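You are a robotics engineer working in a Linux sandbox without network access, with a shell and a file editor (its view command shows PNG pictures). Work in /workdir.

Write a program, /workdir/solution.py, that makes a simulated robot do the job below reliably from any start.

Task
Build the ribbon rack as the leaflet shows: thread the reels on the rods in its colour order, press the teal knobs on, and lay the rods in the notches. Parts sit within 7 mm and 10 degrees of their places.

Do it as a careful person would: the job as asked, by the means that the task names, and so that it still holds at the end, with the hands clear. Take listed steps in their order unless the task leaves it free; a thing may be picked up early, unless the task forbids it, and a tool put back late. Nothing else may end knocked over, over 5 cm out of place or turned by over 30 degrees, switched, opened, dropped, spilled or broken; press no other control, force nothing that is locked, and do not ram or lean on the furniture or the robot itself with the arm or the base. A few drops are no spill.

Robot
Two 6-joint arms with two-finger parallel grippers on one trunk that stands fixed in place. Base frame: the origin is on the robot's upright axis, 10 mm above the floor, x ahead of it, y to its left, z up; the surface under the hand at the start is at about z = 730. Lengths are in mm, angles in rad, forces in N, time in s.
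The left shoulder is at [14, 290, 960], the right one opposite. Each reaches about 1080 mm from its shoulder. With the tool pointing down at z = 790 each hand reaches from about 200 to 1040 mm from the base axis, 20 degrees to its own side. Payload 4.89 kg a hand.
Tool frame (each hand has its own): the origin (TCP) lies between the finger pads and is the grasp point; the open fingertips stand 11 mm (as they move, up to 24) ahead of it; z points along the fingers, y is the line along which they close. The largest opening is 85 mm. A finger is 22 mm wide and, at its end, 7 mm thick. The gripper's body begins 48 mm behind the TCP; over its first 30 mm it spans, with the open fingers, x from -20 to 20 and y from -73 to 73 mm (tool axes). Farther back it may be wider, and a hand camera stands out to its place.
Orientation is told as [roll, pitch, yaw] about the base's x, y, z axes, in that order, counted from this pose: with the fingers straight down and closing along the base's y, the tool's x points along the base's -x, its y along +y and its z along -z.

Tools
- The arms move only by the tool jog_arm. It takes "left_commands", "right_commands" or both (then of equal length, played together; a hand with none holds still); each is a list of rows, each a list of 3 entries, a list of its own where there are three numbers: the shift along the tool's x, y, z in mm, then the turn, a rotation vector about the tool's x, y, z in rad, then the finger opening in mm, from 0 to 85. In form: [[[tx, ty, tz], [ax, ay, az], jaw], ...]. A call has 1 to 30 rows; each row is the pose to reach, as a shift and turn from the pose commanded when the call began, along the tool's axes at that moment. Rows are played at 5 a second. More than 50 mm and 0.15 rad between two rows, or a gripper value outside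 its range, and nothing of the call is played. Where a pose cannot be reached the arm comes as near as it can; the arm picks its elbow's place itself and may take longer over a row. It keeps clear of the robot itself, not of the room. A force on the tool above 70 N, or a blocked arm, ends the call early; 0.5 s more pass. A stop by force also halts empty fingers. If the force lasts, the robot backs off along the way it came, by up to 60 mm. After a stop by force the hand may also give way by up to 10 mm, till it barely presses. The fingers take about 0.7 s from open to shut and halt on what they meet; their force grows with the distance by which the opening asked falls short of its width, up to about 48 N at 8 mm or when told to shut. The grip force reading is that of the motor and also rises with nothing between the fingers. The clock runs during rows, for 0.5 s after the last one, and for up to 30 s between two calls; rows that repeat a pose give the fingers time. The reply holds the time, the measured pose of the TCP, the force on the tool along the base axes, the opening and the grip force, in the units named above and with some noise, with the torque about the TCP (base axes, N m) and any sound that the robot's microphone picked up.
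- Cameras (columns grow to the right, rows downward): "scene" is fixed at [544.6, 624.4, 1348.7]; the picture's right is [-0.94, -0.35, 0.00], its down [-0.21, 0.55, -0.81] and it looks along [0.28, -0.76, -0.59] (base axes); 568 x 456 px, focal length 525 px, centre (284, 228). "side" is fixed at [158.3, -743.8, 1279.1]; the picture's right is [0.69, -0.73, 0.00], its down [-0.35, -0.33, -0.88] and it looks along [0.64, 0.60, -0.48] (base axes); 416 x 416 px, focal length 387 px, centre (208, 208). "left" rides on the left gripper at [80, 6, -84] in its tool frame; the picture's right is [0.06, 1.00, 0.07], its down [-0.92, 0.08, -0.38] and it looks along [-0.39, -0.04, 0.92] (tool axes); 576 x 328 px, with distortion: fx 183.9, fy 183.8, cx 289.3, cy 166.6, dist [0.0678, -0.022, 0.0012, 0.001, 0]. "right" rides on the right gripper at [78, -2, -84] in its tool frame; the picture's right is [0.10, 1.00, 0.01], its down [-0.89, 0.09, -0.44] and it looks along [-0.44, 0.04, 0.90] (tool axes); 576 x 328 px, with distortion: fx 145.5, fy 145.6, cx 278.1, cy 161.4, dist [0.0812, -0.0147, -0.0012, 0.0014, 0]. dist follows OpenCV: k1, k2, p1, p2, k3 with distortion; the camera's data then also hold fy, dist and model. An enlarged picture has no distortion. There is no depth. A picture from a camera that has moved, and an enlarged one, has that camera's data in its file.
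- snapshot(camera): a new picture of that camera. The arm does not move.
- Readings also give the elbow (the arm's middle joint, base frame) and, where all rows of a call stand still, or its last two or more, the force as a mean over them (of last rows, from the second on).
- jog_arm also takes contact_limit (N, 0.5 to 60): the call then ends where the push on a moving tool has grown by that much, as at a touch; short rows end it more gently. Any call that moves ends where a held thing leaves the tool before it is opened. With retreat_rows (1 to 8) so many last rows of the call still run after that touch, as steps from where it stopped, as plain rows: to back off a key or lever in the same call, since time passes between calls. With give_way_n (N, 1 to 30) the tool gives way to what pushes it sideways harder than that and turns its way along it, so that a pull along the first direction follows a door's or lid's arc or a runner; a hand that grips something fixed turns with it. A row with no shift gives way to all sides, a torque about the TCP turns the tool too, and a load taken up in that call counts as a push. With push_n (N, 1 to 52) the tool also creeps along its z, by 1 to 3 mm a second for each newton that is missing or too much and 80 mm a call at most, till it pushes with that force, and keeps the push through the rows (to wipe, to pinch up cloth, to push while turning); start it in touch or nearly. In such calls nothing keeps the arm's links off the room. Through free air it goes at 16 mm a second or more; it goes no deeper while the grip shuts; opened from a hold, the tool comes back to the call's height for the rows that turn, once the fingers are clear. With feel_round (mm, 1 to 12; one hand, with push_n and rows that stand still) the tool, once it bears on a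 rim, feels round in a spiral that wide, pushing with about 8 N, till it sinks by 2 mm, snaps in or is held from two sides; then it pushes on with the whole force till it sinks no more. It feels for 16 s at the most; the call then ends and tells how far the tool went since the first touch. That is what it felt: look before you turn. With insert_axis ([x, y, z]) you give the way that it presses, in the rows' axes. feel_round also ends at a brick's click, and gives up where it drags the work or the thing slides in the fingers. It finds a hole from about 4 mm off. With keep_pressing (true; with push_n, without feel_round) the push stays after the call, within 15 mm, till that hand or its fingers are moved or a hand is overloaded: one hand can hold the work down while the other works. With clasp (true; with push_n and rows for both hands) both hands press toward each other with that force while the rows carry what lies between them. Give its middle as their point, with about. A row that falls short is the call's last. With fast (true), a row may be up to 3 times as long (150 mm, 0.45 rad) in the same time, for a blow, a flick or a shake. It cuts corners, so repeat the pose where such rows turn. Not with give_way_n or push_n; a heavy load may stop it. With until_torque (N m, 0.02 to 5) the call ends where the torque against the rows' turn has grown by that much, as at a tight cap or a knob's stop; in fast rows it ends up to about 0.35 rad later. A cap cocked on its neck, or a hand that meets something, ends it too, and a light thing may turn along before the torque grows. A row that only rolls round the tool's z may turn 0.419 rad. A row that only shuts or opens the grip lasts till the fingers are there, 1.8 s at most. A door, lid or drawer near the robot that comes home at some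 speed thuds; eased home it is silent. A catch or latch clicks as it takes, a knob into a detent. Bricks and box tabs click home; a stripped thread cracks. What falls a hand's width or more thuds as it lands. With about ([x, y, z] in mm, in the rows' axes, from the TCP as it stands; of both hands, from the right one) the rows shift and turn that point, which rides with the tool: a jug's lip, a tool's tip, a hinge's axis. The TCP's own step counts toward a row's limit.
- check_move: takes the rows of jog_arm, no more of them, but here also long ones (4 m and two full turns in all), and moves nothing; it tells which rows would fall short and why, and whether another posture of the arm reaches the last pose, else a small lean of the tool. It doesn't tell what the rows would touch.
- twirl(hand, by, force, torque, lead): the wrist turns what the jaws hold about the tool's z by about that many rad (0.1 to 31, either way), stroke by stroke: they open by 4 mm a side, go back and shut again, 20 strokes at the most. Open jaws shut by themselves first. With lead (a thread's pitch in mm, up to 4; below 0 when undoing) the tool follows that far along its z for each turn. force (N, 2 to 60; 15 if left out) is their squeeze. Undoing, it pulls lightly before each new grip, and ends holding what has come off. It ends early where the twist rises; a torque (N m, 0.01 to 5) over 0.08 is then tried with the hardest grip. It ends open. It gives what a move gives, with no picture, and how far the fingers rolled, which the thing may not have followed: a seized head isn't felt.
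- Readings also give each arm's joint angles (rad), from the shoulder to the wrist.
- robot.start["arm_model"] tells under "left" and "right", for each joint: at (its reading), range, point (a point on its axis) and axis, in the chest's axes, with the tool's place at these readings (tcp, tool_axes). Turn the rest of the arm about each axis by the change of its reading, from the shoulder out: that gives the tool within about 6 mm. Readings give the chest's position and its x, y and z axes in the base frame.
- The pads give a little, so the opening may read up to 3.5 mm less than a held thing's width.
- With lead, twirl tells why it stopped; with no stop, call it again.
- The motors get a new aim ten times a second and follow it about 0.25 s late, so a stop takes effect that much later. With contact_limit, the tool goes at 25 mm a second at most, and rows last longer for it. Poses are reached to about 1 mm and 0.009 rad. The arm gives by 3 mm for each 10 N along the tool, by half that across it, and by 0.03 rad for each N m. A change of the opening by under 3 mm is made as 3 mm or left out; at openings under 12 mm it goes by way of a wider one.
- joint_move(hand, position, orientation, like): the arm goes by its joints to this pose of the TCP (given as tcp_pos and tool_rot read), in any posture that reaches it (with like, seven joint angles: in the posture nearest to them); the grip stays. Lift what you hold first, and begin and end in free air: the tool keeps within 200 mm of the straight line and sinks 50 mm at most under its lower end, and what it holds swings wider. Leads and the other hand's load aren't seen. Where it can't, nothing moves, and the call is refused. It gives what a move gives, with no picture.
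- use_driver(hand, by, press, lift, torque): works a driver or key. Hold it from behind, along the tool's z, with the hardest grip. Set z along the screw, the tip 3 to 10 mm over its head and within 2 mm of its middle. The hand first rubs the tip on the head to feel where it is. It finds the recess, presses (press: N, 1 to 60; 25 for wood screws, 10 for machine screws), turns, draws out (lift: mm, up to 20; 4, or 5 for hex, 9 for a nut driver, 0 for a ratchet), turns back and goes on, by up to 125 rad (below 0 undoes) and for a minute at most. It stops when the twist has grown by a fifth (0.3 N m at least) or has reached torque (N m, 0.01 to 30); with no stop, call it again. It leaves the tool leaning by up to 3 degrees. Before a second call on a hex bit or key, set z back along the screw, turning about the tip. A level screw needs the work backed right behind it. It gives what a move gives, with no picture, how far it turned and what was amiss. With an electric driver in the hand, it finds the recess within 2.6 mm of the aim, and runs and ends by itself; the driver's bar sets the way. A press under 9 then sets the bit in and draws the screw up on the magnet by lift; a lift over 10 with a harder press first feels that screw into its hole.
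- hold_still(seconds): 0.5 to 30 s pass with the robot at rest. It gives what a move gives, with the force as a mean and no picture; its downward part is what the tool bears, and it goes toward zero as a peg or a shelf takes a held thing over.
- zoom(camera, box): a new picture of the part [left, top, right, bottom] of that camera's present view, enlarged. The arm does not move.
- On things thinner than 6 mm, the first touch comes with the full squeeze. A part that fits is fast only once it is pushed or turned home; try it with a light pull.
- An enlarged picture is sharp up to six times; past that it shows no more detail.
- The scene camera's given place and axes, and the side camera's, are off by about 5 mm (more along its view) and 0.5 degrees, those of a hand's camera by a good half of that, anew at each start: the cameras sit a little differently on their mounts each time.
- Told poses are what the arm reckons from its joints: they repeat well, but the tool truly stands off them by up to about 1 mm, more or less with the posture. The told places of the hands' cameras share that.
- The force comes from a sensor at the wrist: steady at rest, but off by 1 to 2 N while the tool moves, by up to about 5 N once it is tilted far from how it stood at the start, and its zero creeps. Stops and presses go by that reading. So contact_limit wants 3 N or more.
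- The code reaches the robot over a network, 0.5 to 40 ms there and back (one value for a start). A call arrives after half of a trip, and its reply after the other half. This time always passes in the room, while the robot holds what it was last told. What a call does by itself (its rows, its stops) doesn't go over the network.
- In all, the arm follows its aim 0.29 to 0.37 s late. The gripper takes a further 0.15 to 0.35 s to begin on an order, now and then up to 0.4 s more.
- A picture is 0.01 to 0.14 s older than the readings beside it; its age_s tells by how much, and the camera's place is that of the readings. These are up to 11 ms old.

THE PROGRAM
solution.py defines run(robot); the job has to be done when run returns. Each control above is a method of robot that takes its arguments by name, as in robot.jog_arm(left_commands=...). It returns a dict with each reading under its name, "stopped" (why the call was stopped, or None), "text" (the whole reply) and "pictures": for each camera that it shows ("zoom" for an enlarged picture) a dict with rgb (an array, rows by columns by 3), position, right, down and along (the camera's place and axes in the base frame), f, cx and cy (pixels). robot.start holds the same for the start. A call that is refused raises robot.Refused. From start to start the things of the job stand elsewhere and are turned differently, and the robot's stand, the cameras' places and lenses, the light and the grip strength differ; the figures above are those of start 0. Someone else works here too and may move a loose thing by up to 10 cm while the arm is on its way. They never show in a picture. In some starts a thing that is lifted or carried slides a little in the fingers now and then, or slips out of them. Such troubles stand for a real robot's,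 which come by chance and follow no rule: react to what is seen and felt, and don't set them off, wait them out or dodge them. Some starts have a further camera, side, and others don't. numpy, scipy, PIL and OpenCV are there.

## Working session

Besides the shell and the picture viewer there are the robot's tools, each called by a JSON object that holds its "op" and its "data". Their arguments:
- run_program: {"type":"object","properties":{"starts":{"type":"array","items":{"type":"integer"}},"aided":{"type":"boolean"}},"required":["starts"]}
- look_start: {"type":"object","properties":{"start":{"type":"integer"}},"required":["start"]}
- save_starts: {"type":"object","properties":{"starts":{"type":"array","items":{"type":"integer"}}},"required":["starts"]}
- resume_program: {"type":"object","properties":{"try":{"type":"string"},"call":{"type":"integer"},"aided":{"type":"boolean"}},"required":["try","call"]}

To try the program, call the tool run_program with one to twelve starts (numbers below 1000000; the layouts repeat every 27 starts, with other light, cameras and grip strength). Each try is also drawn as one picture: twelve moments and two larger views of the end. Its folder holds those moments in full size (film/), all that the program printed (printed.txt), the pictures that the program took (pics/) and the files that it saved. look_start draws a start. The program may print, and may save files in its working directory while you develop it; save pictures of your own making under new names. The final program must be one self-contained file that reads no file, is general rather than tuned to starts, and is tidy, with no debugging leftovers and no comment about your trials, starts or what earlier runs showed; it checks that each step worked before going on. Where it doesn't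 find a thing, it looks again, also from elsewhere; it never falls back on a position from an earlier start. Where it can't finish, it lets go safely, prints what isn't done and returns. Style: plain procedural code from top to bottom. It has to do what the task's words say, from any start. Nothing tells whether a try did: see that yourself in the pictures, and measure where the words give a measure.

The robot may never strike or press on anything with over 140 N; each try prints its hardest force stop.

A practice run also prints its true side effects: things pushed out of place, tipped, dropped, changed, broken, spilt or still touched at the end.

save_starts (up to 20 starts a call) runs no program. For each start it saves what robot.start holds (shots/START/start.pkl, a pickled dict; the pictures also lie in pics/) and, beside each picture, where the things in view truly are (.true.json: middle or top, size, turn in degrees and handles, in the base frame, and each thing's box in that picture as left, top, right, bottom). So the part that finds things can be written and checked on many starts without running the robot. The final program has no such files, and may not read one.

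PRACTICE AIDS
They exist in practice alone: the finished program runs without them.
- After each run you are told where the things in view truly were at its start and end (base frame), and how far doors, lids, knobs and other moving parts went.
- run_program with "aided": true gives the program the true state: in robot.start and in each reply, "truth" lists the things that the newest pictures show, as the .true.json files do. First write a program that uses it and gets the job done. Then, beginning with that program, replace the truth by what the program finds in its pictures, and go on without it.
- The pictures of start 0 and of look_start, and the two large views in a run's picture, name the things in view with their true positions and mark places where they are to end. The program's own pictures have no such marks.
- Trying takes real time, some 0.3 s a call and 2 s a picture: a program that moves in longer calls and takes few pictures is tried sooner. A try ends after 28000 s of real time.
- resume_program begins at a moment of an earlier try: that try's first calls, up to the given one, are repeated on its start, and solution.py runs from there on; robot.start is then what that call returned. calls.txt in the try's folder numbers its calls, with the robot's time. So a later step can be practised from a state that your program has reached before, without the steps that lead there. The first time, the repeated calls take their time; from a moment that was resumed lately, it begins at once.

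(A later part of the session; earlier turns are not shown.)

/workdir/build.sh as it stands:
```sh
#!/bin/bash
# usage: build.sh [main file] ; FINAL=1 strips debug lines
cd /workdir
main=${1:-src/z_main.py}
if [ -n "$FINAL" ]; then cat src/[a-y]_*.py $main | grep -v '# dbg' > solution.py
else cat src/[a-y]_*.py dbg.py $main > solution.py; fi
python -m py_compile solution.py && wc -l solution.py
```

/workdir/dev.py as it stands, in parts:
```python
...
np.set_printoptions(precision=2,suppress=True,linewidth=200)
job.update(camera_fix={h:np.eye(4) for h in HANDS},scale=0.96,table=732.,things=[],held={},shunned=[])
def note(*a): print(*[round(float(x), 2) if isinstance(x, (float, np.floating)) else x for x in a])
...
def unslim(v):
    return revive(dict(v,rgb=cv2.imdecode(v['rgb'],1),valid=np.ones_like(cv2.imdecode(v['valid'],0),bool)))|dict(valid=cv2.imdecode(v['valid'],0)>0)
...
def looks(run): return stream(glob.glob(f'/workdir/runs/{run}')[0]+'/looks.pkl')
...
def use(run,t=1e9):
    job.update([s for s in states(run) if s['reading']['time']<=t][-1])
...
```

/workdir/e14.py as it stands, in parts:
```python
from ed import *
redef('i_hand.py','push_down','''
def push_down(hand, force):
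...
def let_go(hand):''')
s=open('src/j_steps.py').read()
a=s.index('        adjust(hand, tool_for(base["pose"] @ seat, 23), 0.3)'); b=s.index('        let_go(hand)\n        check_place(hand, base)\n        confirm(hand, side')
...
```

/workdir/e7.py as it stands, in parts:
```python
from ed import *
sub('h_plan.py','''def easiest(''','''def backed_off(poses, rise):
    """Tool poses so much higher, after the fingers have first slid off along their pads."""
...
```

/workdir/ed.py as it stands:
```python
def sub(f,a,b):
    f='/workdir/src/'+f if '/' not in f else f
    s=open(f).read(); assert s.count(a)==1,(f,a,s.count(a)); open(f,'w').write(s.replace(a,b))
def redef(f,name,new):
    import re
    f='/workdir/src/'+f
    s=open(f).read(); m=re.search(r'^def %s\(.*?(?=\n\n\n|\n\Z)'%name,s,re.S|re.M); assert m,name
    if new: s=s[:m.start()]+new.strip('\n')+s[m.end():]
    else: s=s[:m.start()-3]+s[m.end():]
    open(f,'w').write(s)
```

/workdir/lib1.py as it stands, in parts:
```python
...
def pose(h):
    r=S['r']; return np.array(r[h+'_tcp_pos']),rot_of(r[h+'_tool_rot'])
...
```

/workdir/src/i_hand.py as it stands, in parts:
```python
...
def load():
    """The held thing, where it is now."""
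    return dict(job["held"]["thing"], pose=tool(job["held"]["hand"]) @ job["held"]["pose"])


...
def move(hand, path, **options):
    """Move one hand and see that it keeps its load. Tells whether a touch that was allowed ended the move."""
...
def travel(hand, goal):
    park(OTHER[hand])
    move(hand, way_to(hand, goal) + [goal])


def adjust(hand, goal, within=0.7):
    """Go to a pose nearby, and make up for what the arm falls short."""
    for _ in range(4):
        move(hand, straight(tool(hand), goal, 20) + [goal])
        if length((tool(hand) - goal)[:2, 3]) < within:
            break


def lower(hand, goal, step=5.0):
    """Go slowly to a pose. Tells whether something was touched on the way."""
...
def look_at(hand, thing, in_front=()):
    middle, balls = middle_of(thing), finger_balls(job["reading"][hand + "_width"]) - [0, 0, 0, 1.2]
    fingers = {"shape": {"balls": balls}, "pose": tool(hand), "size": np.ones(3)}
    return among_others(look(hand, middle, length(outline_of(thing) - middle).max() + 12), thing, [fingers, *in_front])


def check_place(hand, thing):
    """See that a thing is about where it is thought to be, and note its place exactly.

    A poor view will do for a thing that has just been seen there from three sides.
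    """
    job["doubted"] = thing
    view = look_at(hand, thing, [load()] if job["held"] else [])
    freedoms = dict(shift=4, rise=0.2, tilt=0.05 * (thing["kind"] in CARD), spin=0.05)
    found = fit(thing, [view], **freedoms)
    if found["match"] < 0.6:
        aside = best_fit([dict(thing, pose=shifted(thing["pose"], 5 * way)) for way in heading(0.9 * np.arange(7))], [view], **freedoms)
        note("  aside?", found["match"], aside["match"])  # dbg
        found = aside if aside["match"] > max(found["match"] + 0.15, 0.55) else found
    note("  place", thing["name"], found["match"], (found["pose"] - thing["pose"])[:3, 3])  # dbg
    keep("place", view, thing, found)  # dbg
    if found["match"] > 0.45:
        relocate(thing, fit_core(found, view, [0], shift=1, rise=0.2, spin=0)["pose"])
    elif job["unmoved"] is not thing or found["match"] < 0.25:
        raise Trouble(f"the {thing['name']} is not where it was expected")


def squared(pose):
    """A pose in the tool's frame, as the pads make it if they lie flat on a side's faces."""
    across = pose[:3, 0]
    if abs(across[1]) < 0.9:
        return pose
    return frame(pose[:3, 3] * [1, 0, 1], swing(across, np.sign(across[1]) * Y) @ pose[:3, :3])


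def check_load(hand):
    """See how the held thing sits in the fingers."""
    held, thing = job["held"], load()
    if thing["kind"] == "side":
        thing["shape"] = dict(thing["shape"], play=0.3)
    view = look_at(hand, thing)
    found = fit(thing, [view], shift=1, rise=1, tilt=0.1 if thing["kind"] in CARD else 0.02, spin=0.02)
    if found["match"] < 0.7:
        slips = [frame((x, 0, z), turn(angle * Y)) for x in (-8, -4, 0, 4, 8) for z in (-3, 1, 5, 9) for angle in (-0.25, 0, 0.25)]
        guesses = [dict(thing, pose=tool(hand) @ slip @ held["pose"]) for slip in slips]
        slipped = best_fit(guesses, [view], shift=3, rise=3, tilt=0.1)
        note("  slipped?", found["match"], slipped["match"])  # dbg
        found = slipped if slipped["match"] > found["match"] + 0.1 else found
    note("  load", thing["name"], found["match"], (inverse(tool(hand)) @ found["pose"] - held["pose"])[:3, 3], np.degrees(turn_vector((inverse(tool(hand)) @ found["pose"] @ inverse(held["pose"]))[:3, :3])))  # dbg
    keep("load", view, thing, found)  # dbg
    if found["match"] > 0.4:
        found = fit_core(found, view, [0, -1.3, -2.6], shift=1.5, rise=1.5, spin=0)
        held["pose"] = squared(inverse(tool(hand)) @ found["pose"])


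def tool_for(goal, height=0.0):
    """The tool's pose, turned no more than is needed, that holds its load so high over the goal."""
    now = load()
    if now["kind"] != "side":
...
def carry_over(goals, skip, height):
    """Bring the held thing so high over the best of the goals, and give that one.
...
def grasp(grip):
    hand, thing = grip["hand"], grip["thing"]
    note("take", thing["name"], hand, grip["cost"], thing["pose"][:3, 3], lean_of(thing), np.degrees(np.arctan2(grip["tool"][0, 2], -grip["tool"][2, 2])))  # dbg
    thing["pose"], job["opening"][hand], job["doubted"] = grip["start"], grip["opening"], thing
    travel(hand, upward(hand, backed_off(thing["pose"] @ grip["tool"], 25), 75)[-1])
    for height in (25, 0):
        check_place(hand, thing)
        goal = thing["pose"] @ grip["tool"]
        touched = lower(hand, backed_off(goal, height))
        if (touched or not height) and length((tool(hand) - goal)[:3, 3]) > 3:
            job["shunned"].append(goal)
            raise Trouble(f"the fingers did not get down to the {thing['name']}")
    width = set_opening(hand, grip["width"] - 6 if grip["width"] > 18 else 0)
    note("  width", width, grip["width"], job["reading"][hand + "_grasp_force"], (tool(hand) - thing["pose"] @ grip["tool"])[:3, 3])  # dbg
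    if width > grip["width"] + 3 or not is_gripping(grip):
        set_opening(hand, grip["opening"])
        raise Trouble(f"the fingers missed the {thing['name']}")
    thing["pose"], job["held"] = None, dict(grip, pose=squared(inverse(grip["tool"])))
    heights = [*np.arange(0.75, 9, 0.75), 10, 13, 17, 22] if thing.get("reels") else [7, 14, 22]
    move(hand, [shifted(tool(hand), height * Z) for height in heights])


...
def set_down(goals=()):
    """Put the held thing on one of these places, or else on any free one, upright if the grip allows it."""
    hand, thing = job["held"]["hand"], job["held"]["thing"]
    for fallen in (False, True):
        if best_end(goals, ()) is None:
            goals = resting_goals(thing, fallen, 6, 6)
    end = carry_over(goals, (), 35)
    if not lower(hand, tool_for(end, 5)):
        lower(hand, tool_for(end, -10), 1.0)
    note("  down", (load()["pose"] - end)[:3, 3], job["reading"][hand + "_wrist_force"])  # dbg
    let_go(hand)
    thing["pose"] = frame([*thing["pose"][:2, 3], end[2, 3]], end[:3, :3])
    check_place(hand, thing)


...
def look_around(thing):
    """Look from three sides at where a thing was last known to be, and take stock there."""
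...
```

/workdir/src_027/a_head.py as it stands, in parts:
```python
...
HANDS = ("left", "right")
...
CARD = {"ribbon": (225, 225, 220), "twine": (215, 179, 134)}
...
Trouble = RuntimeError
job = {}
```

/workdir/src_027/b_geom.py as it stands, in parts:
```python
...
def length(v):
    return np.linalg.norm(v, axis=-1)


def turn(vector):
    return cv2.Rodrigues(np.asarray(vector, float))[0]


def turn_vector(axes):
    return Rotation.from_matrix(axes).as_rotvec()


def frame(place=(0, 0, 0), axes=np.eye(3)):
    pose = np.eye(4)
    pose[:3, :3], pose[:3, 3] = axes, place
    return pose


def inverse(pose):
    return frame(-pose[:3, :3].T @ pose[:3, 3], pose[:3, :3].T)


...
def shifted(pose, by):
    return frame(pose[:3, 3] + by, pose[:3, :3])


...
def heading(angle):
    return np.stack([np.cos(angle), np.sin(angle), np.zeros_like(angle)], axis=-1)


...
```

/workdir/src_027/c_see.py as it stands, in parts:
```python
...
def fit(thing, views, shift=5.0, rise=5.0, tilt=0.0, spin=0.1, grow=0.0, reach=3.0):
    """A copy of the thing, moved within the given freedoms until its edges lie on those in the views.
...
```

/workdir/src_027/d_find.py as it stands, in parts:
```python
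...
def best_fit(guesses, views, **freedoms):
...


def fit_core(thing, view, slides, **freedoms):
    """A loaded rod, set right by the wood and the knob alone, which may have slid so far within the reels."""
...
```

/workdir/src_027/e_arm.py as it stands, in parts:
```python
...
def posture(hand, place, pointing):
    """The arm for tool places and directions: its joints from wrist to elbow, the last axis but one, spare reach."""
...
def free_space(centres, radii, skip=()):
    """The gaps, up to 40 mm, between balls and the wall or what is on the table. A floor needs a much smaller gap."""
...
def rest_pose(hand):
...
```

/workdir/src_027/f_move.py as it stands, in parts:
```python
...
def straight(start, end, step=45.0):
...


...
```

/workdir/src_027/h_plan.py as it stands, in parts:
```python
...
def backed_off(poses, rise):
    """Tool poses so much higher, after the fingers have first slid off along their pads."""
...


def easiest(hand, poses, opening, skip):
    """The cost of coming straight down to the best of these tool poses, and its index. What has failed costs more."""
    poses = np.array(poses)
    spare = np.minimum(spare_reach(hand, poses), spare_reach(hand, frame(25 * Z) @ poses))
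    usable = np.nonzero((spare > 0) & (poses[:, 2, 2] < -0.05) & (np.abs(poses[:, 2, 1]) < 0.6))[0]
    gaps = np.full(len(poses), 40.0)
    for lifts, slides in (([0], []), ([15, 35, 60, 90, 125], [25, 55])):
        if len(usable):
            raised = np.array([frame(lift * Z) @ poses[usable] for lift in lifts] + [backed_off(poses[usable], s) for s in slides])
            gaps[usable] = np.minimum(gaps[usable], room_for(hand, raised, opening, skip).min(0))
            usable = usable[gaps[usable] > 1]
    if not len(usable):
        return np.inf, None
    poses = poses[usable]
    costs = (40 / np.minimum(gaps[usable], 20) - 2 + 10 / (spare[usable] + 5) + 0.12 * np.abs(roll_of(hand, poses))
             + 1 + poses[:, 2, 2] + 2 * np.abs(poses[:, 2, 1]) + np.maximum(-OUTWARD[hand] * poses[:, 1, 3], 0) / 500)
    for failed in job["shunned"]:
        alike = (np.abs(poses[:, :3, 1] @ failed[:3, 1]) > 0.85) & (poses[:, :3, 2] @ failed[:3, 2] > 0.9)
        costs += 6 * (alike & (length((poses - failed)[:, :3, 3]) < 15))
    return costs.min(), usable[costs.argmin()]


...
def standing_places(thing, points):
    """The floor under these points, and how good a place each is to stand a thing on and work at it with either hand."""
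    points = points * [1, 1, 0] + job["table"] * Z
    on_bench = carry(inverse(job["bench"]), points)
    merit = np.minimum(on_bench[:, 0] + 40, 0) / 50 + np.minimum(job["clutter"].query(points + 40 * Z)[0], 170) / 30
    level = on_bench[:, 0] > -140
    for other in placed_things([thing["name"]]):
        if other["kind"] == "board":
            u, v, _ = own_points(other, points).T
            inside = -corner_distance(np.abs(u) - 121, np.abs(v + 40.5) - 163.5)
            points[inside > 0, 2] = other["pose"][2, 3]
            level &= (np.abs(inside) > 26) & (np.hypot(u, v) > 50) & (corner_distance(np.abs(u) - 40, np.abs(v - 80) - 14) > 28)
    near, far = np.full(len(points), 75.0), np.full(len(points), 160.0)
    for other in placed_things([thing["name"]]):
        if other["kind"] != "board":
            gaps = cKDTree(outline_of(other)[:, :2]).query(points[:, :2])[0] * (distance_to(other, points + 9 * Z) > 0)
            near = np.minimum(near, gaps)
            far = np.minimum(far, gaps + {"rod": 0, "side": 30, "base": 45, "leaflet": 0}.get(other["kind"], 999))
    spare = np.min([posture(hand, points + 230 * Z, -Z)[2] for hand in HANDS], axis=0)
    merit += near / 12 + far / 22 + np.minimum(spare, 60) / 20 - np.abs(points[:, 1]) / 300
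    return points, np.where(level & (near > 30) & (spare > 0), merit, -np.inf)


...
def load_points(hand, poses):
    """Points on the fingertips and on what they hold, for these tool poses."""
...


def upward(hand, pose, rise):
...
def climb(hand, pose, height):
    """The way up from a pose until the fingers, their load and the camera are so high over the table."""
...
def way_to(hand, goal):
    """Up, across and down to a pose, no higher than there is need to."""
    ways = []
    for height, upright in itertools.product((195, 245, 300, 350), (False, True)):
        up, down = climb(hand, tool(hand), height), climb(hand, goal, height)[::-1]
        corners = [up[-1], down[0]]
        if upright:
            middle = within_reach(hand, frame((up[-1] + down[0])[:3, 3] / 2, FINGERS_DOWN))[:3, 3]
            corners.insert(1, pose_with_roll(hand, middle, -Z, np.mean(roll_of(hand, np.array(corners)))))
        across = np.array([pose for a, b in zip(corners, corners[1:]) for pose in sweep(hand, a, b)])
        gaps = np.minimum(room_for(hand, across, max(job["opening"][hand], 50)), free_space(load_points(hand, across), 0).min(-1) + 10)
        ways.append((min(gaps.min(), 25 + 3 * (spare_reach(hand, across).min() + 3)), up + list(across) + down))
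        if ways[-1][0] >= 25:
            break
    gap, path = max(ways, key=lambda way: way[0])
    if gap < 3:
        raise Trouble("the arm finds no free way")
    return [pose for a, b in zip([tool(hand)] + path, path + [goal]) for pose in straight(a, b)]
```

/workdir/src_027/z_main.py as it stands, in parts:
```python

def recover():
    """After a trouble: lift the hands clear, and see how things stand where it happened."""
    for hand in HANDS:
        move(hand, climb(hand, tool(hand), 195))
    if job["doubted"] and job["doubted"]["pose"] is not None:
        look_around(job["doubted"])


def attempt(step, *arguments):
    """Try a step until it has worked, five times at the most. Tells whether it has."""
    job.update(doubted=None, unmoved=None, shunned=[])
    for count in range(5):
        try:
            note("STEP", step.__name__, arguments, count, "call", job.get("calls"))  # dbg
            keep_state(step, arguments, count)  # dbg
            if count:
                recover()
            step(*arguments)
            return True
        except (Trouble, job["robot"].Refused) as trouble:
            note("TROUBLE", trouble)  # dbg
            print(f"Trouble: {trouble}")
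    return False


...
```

```bash
cd /workdir && cat > e15.py <<'E'
from ed import *
redef('i_hand.py','adjust','''
def adjust(hand, goal, within=0.7):
    """Go gently to a pose nearby, and make up for what the arm falls short."""
    for _ in range(4):
        if move(hand, straight(tool(hand), goal, 20) + [goal], contact_limit=8):
            raise Trouble("the hand met something on its way")
        if length((tool(hand) - goal)[:2, 3]) < within:
            break
''')
sub('i_hand.py','''        aside = best_fit([dict(thing, pose=shifted(thing["pose"], 5 * way)) for way in heading(0.9 * np.arange(7))], [view], **freedoms)
''','''        guesses = [dict(thing, pose=shifted(thing["pose"], 1.4 * np.sqrt(k) * heading(2.4 * k))) for k in range(2, 20)]
        aside = best_fit(guesses, [view], **freedoms)
''')
redef('i_hand.py','check_load','''
def check_load(hand):
    """See how the held thing sits in the fingers. It may have been pushed a little, or have slid by its weight."""
    held, thing = job["held"], load()
    if thing["kind"] == "side":
        thing["shape"] = dict(thing["shape"], play=0.3)
    view = look_at(hand, thing)
    found = fit(thing, [view], shift=1, rise=1, tilt=0.1 if thing["kind"] in CARD else 0.02, spin=0.02)
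    if found["match"] < 0.72:
        slips = [(x, 0, z) for x in range(-6, 7, 3) for z in range(-4, 9, 3)]
        slips += [-fall * pose[2, :3] * [1, 0, 1] for pose in (tool(hand), held["start"] @ held["tool"]) for fall in range(10, 35, 3)]
        guesses = [dict(thing, pose=tool(hand) @ frame(slip) @ held["pose"]) for slip in slips]
        slipped = best_fit(guesses, [view], shift=3, rise=3, tilt=0.05)
        note("  slipped?", found["match"], slipped["match"])  # dbg
        found = slipped if slipped["match"] > found["match"] + 0.1 else found
    note("  load", thing["name"], found["match"], (inverse(tool(hand)) @ found["pose"] - held["pose"])[:3, 3], np.degrees(turn_vector((inverse(tool(hand)) @ found["pose"] @ inverse(held["pose"]))[:3, :3])))  # dbg
    keep("load", view, thing, found)  # dbg
    if found["match"] > 0.4:
        held["pose"] = inverse(tool(hand)) @ fit_core(found, view, [0, -1.3, -2.6], shift=1.5, rise=1.5, spin=0)["pose"]
    if found["match"] > 0.65 and not thing.get("reels"):
        trim_camera(hand)
    held["pose"] = squared(held["pose"])
''')
sub('i_hand.py','''def check_load(hand):''','''def trim_camera(hand):
    """What is held lies midway between the pads. If it is seen aside, correct the camera, but not what it sees far off."""
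    held, far = job["held"], frame(330 * Z)
    trim = far @ frame(axes=turn(-0.6 * (held["pose"] @ held["tool"])[1, 3] / 330 * X)) @ inverse(far)
    job["camera_fix"][hand] = inverse(job["mount"][hand]) @ trim @ job["mount"][hand] @ job["camera_fix"][hand]
    held["pose"] = trim @ held["pose"]


def check_load(hand):''')
sub('i_hand.py','''            job["shunned"].append(goal)
''','')
sub('i_hand.py','''    travel(hand, upward(hand, backed_off(thing["pose"] @ grip["tool"], 25), 75)[-1])
''','''    job["tried"].append(thing["pose"] @ grip["tool"])
    travel(hand, upward(hand, backed_off(thing["pose"] @ grip["tool"], 25), 75)[-1])
''')
sub('i_hand.py','end = carry_over(goals, (), 35)','end = carry_over(goals, (), 50)')
sub('h_plan.py','[15, 35, 60, 90, 125]','[15, 35, 60, 90, 130, 200]')
sub('h_plan.py','for failed in job["shunned"]:','for failed in job["tried"]:')
sub('h_plan.py','''    spare = np.min([posture(hand, points + 230 * Z, -Z)[2] for hand in HANDS], axis=0)
''','''    spare = np.min([posture(hand, points + 230 * Z, -Z)[2] for hand in HANDS]
                   + [length((points - rest_pose(hand)[:3, 3])[:, :2]) - 190 for hand in HANDS], axis=0)
''')
sub('h_plan.py','free_space(load_points(hand, across), 0).min(-1) + 10)','free_space(load_points(hand, across), 0).min(-1) - 10)')
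sub('j_steps.py','shunned=[]','tried=[]')
redef('j_steps.py','recover','''
def recover(anew):
    """After a trouble: lift the hands clear, see how things stand where it happened, and perhaps give up the grip."""
    for hand in HANDS:
        move(hand, climb(hand, tool(hand), 195))
    if job["doubted"] and job["doubted"]["pose"] is not None:
        look_around(job["doubted"])
    if anew and job["held"]:
        set_down()
''')
sub('j_steps.py','five times','six times'); sub('j_steps.py','for count in range(5):','for count in range(6):'); sub('j_steps.py','                recover()','                recover(anew=count == 3)')
E
python e15.py && sed -i 's/shunned=\[\]/tried=[]/' dev.py && ./build.sh; cat > t43.py <<'E'
from dev import *
def keep(*a): pass
for run,tm in (('028_start37',178.4),('028_start48',86.4),('028_start48',143.4),('028_start48',273.4),('028_start44',679.8),('028_start50',123.1)):
    use(run,tm+.1)
    l=[l for l in looks(run) if abs(l['time']-tm)<.3 and 'load'==l['tag']][0]
    v=unslim(l['view']); v['others']=l['view']['others']; t=l['thing']; T=l['tool']; hand=v['hand']
    tool=lambda h:T; look_at=lambda *a:v
    P=inverse(T)@t['pose']; job['held']=dict(hand=hand,thing=t,pose=P,tool=inverse(P),start=np.eye(4))
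    t0=time.time(); check_load(hand); print('  ->',(job['held']['pose']-P)[:3,3],round(time.time()-t0,1)); check_load(hand);  print('  ->',(job['held']['pose']-P)[:3,3])
E
python t43.py
```

```text
Traceback (most recent call last):
  File "/workdir/e15.py", line 61, in <module>
    sub('j_steps.py','shunned=[]','tried=[]')
    ~~~^^^^^^^^^^^^^^^^^^^^^^^^^^^^^^^^^^^^^^
  File "/workdir/ed.py", line 3, in sub
    s=open(f).read(); assert s.count(a)==1,(f,a,s.count(a)); open(f,'w').write(s.replace(a,b))
                             ^^^^^^^^^^^^^
AssertionError: ('/workdir/src/j_steps.py', 'shunned=[]', 0)
Traceback (most recent call last):
  File "/workdir/t43.py", line 9, in <module>
    t0=time.time(); check_load(hand); print('  ->',(job['held']['pose']-P)[:3,3],round(time.time()-t0,1)); check_load(hand);  print('  ->',(job['held']['pose']-P)[:3,3])
                    ~~~~~~~~~~^^^^^^
  File "/workdir/src/i_hand.py", line 106, in check_load
    view = look_at(hand, thing)
  File "/workdir/src/i_hand.py", line 60, in look_at
    return among_others(look(hand, middle, length(outline_of(thing) - middle).max() + 12), thing, [fingers, *in_front])
                        ~~~~^^^^^^^^^^^^^^^^^^^^^^^^^^^^^^^^^^^^^^^^^^^^^^^^^^^^^^^^^^^^^
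  File "/workdir/src/f_move.py", line 74, in look
    return make_view(hand, enlarge(hand, local[:2] / depth - half, local[:2] / depth + half))
                           ~~~~~~~^^^^^^^^^^^^^^^^^^^^^^^^^^^^^^^^^^^^^^^^^^^^^^^^^^^^^^^^^^
  File "/workdir/src/f_move.py", line 49, in enlarge
    lens = job["lens"][hand]
           ~~~~~~~~~~~^^^^^^
TypeError: 'NoneType' object is not subscriptable
```

```bash
cd /workdir && grep -n "shunned\|tried\b" src/*.py; sed -n '/^def recover/,$p' src/j_steps.py; head -30 src/z_main.py
```

```text
src/d_find.py:128:    """Fit a rough guess. One that matches half is tried again from a little aside, or leaning."""
src/g_survey.py:71:                tried = search(dict(model, size=np.full(3, size)), views, floors, len(things) + 5 + 5 * fallen, fallen, area)
src/g_survey.py:72:                found += [other for other in tried if other["match"] > 0.66 * fallen
src/h_plan.py:90:    for failed in job["tried"]:
src/i_hand.py:179:    job["tried"].append(thing["pose"] @ grip["tool"])
src/z_main.py:13:    job.update(doubted=None, unmoved=None, shunned=[])


def recover():
    """After a trouble: lift the hands clear, and see how things stand where it happened."""
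    for hand in HANDS:
        move(hand, climb(hand, tool(hand), 195))
    if job["doubted"] and job["doubted"]["pose"] is not None:
        look_around(job["doubted"])


def attempt(step, *arguments):
    """Try a step until it has worked, five times at the most. Tells whether it has."""
    job.update(doubted=None, unmoved=None, shunned=[])
    for count in range(5):
        try:
            note("STEP", step.__name__, arguments, count, "call", job.get("calls"))  # dbg
            keep_state(step, arguments, count)  # dbg
            if count:
                recover()
            step(*arguments)
            return True
        except (Trouble, job["robot"].Refused) as trouble:
            note("TROUBLE", trouble)  # dbg
            print(f"Trouble: {trouble}")
    return False


def withdraw():
    """Put down whatever is held, and take both hands away from the work."""
    if job["held"]:
```

```bash
cd /workdir && python - <<'E'
s=open('e15.py').read()
exec("from ed import *\n"+s[s.index("sub('j_steps.py','shunned"):].replace('j_steps.py','z_main.py'))
E
sed -i 's/shunned=\[\]/tried=[]/' dev.py && sed -i 's/shunned/tried/' mc.py && ./build.sh
sed -i 's/    tool=lambda h:T; look_at=lambda \*a:v/    import dev; dev.tool=lambda h:T; dev.look_at=lambda *a:v; dev.keep=keep/' t43.py; python t43.py
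```

```text
1761 solution.py
  slipped? 0.45 0.83
  load first side 0.83 [ 0.74  0.64 30.74] [0.21 0.74 0.08]
  -> [ 0.74  0.   30.74] 0.7
  load first side 0.81 [0.04 0.17 0.3 ] [0.21 0.1  0.1 ]
  -> [ 0.78  0.   31.04]
  slipped? 0.47 0.68
  load ribbon rod 0.68 [-1.54  1.53  3.7 ] [-0.17  0.06 -0.04]
  -> [-1.54  1.1   3.69] 0.5
  load ribbon rod 0.76 [ 0.05 -0.29 -0.03] [0.55 0.63 0.  ]
  -> [-1.49  0.31  3.67]
  slipped? 0.62 0.91
  load second side 0.91 [0.9  2.02 5.99] [0.29 0.49 0.16]
  -> [0.9  0.   5.98] 0.8
  load second side 0.9 [-0.14  0.62  0.09] [ 0.27 -0.09  0.26]
  -> [0.77 0.   6.07]
  slipped? 0.36 0.43
  load blue ribbon reel 0.36 [-0.16  0.27  0.37] [-4.91  1.19  0.06]
  -> [0. 0. 0.] 0.4
  slipped? 0.36 0.43
  load blue ribbon reel 0.36 [-0.16  0.27  0.37] [-4.91  1.19  0.06]
  -> [0. 0. 0.]
  slipped? 0.69 0.86
  load ribbon rod 0.86 [-3.96  0.39  7.44] [-0.05  0.91 -0.11]
  core 0.69 [-0.28 -0.02  1.21]
  -> [-4.22  0.41  6.23] 1.0
  load ribbon rod 0.83 [ 0.07 -0.52 -0.32] [ 0.07 -0.2   0.14]
  core 0.67 [-0.01  0.12  0.42]
  -> [-4.33  0.02  5.53]
  slipped? 0.51 0.59
  load twine rod 0.51 [-0.4   0.2   0.29] [-0.46  0.1   0.38]
  -> [-0.4   0.2   0.29] 0.5
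  slipped? 0.52 0.58
  load twine rod 0.52 [-0.15  0.12  0.33] [-0.08  0.01  0.06]
  -> [-0.55  0.32  0.62]
```

```bash
cd /workdir && sed -i 's/for fall in range(10, 35, 3)/for fall in range(10, 41, 3)/' src/i_hand.py && ./build.sh
```

```text
1761 solution.py
```

{"op": "run_program", "data": {"starts": [37,48], "aided": true}}

```text
start 37: the program ran to its end; ended at 831 s after 565 calls; force stops 0; side effects: none; picture: runs/029_start37/film.png
truly, at the start (base frame, mm): ribbon rack base middle [771.0, 53.0, 748.0], turned 12.0 degrees; rack side middle [876.0, 354.0, 800.0], turned 96.0 degrees; reel rod middle [762.0, 276.0, 822.0], turned -17.0 degrees; pink twine reel middle [936.0, 380.0, 753.0], turned -149.0 degrees; yellow twine reel middle [920.0, -296.0, 756.0], turned -67.0 degrees; green twine reel middle [842.0, -291.0, 756.0], turned -34.0 degrees; blue twine reel middle [661.0, 229.0, 756.0], turned 53.0 degrees; purple twine reel middle [781.0, 398.0, 756.0], turned -108.0 degrees; red twine reel middle [736.0, -154.0, 756.0], turned -141.0 degrees; rack side middle [902.0, -190.0, 800.0], turned 97.0 degrees; reel rod middle [773.0, -196.0, 822.0], turned 106.0 degrees; blue ribbon reel middle [624.0, -198.0, 756.0], turned -161.0 degrees; red ribbon reel middle [600.0, 406.0, 756.0], turned -67.0 degrees; yellow ribbon reel middle [943.0, -181.0, 756.0], turned -149.0 degrees; purple ribbon reel middle [677.0, 453.0, 756.0], turned -109.0 degrees; pink ribbon reel middle [635.0, -128.0, 756.0], turned 99.0 degrees
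truly, at the end (base frame, mm): ribbon rack base middle [771.0, 52.0, 748.0], turned 12.0 degrees; rack side middle [834.0, 66.0, 795.0], turned 102.0 degrees; reel rod middle [754.0, 84.0, 832.0], turned 102.0 degrees; pink twine reel middle [734.0, 6.0, 796.0], turned -78.0 degrees; yellow twine reel middle [752.0, 10.0, 796.0], turned -78.0 degrees; green twine reel middle [770.0, 14.0, 796.0], turned 102.0 degrees; blue twine reel middle [788.0, 18.0, 796.0], turned 102.0 degrees; purple twine reel middle [806.0, 22.0, 796.0], turned -78.0 degrees; red twine reel middle [824.0, 26.0, 796.0], turned -78.0 degrees; rack side middle [707.0, 38.0, 795.0], turned 102.0 degrees; reel rod middle [771.0, 14.0, 797.0], turned 102.0 degrees; blue ribbon reel middle [717.0, 76.0, 831.0], turned 102.0 degrees; red ribbon reel middle [735.0, 80.0, 831.0], turned 102.0 degrees; yellow ribbon reel middle [756.0, 84.0, 831.0], turned -77.0 degrees; purple ribbon reel middle [774.0, 88.0, 831.0], turned -78.0 degrees; pink ribbon reel middle [791.0, 92.0, 831.0], turned -78.0 degrees
Trouble: the second knob is not where it was expected
The ribbon rack is built.

start 48: the program ran to its end; ended at 779 s after 480 calls; force stops 0; side effects: none; picture: runs/029_start48/film.png
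truly, at the start (base frame, mm): ribbon rack base middle [586.0, 25.0, 749.0], turned -31.0 degrees; rack side middle [730.0, 299.0, 797.0], turned 78.0 degrees; reel rod middle [477.0, 248.0, 818.0], turned 82.0 degrees; pink twine reel middle [567.0, -196.0, 756.0], turned 23.0 degrees; yellow twine reel middle [604.0, -278.0, 756.0], turned 133.0 degrees; green twine reel middle [482.0, 447.0, 755.0], turned 166.0 degrees; blue twine reel middle [680.0, -267.0, 756.0], turned -25.0 degrees; purple twine reel middle [704.0, 178.0, 754.0], turned 25.0 degrees; red twine reel middle [571.0, 303.0, 756.0], turned -104.0 degrees; rack side middle [727.0, -229.0, 797.0], turned 92.0 degrees; reel rod middle [729.0, -123.0, 818.0], turned -106.0 degrees; blue ribbon reel middle [648.0, -167.0, 756.0], turned 168.0 degrees; red ribbon reel middle [617.0, 217.0, 756.0], turned -100.0 degrees; yellow ribbon reel middle [469.0, -257.0, 756.0], turned 26.0 degrees; purple ribbon reel middle [697.0, 405.0, 756.0], turned -66.0 degrees; pink ribbon reel middle [684.0, -326.0, 756.0], turned 79.0 degrees
truly, at the end (base frame, mm): ribbon rack base middle [587.0, 25.0, 749.0], turned -30.0 degrees; rack side middle [534.0, 56.0, 793.0], turned 60.0 degrees; reel rod middle [562.0, 0.0, 795.0], turned -121.0 degrees; pink twine reel middle [531.0, 18.0, 794.0], turned -121.0 degrees; yellow twine reel middle [546.0, 9.0, 794.0], turned 59.0 degrees; green twine reel middle [563.0, -1.0, 794.0], turned -120.0 degrees; blue twine reel middle [578.0, -10.0, 794.0], turned -120.0 degrees; purple twine reel middle [592.0, -18.0, 794.0], turned -120.0 degrees; red twine reel middle [607.0, -27.0, 794.0], turned 60.0 degrees; rack side middle [639.0, -7.0, 793.0], turned 59.0 degrees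; reel rod middle [595.0, 59.0, 827.0], turned 59.0 degrees; blue ribbon reel middle [565.0, 77.0, 826.0], turned 59.0 degrees; red ribbon reel middle [579.0, 69.0, 826.0], turned 59.0 degrees; yellow ribbon reel middle [597.0, 58.0, 826.0], turned -121.0 degrees; purple ribbon reel middle [611.0, 50.0, 826.0], turned 59.0 degrees; pink ribbon reel middle [626.0, 41.0, 826.0], turned 59.0 degrees
The ribbon rack is built.
```

```bash
cd /workdir; sed -i 's/|slipped\\?|out of reach|press (25|37|52)/|out of reach|press 52 F/' st.py; python st.py '029*' 0.6; grep -h "load .* side" runs/029*/log.txt
```

```text
029_start37 p.rod:0.51@793.2 p.knob:0.09@641.7
     641.7 TROUBLE the second knob is not where it was expected 
029_start48 
     188.4 in [ 1.64 -0.09 1.84] [1.3 0. 0. ] [-0.1, -0.1, 0.8] 
 141.4   load second side 0.87 [ 0.17 -0.04 -0.12] [ 0.06 -0.01 -0.06]
 177.3   load first side 0.9 [-0.06  0.38 -0.01] [0.4  0.43 0.06]
 142.5   load second side 0.9 [0.16 1.06 6.3 ] [0.17 0.09 0.  ]
 175.5   load first side 0.87 [-0.22  0.06  0.05] [ 0.03  0.14 -0.08]
```

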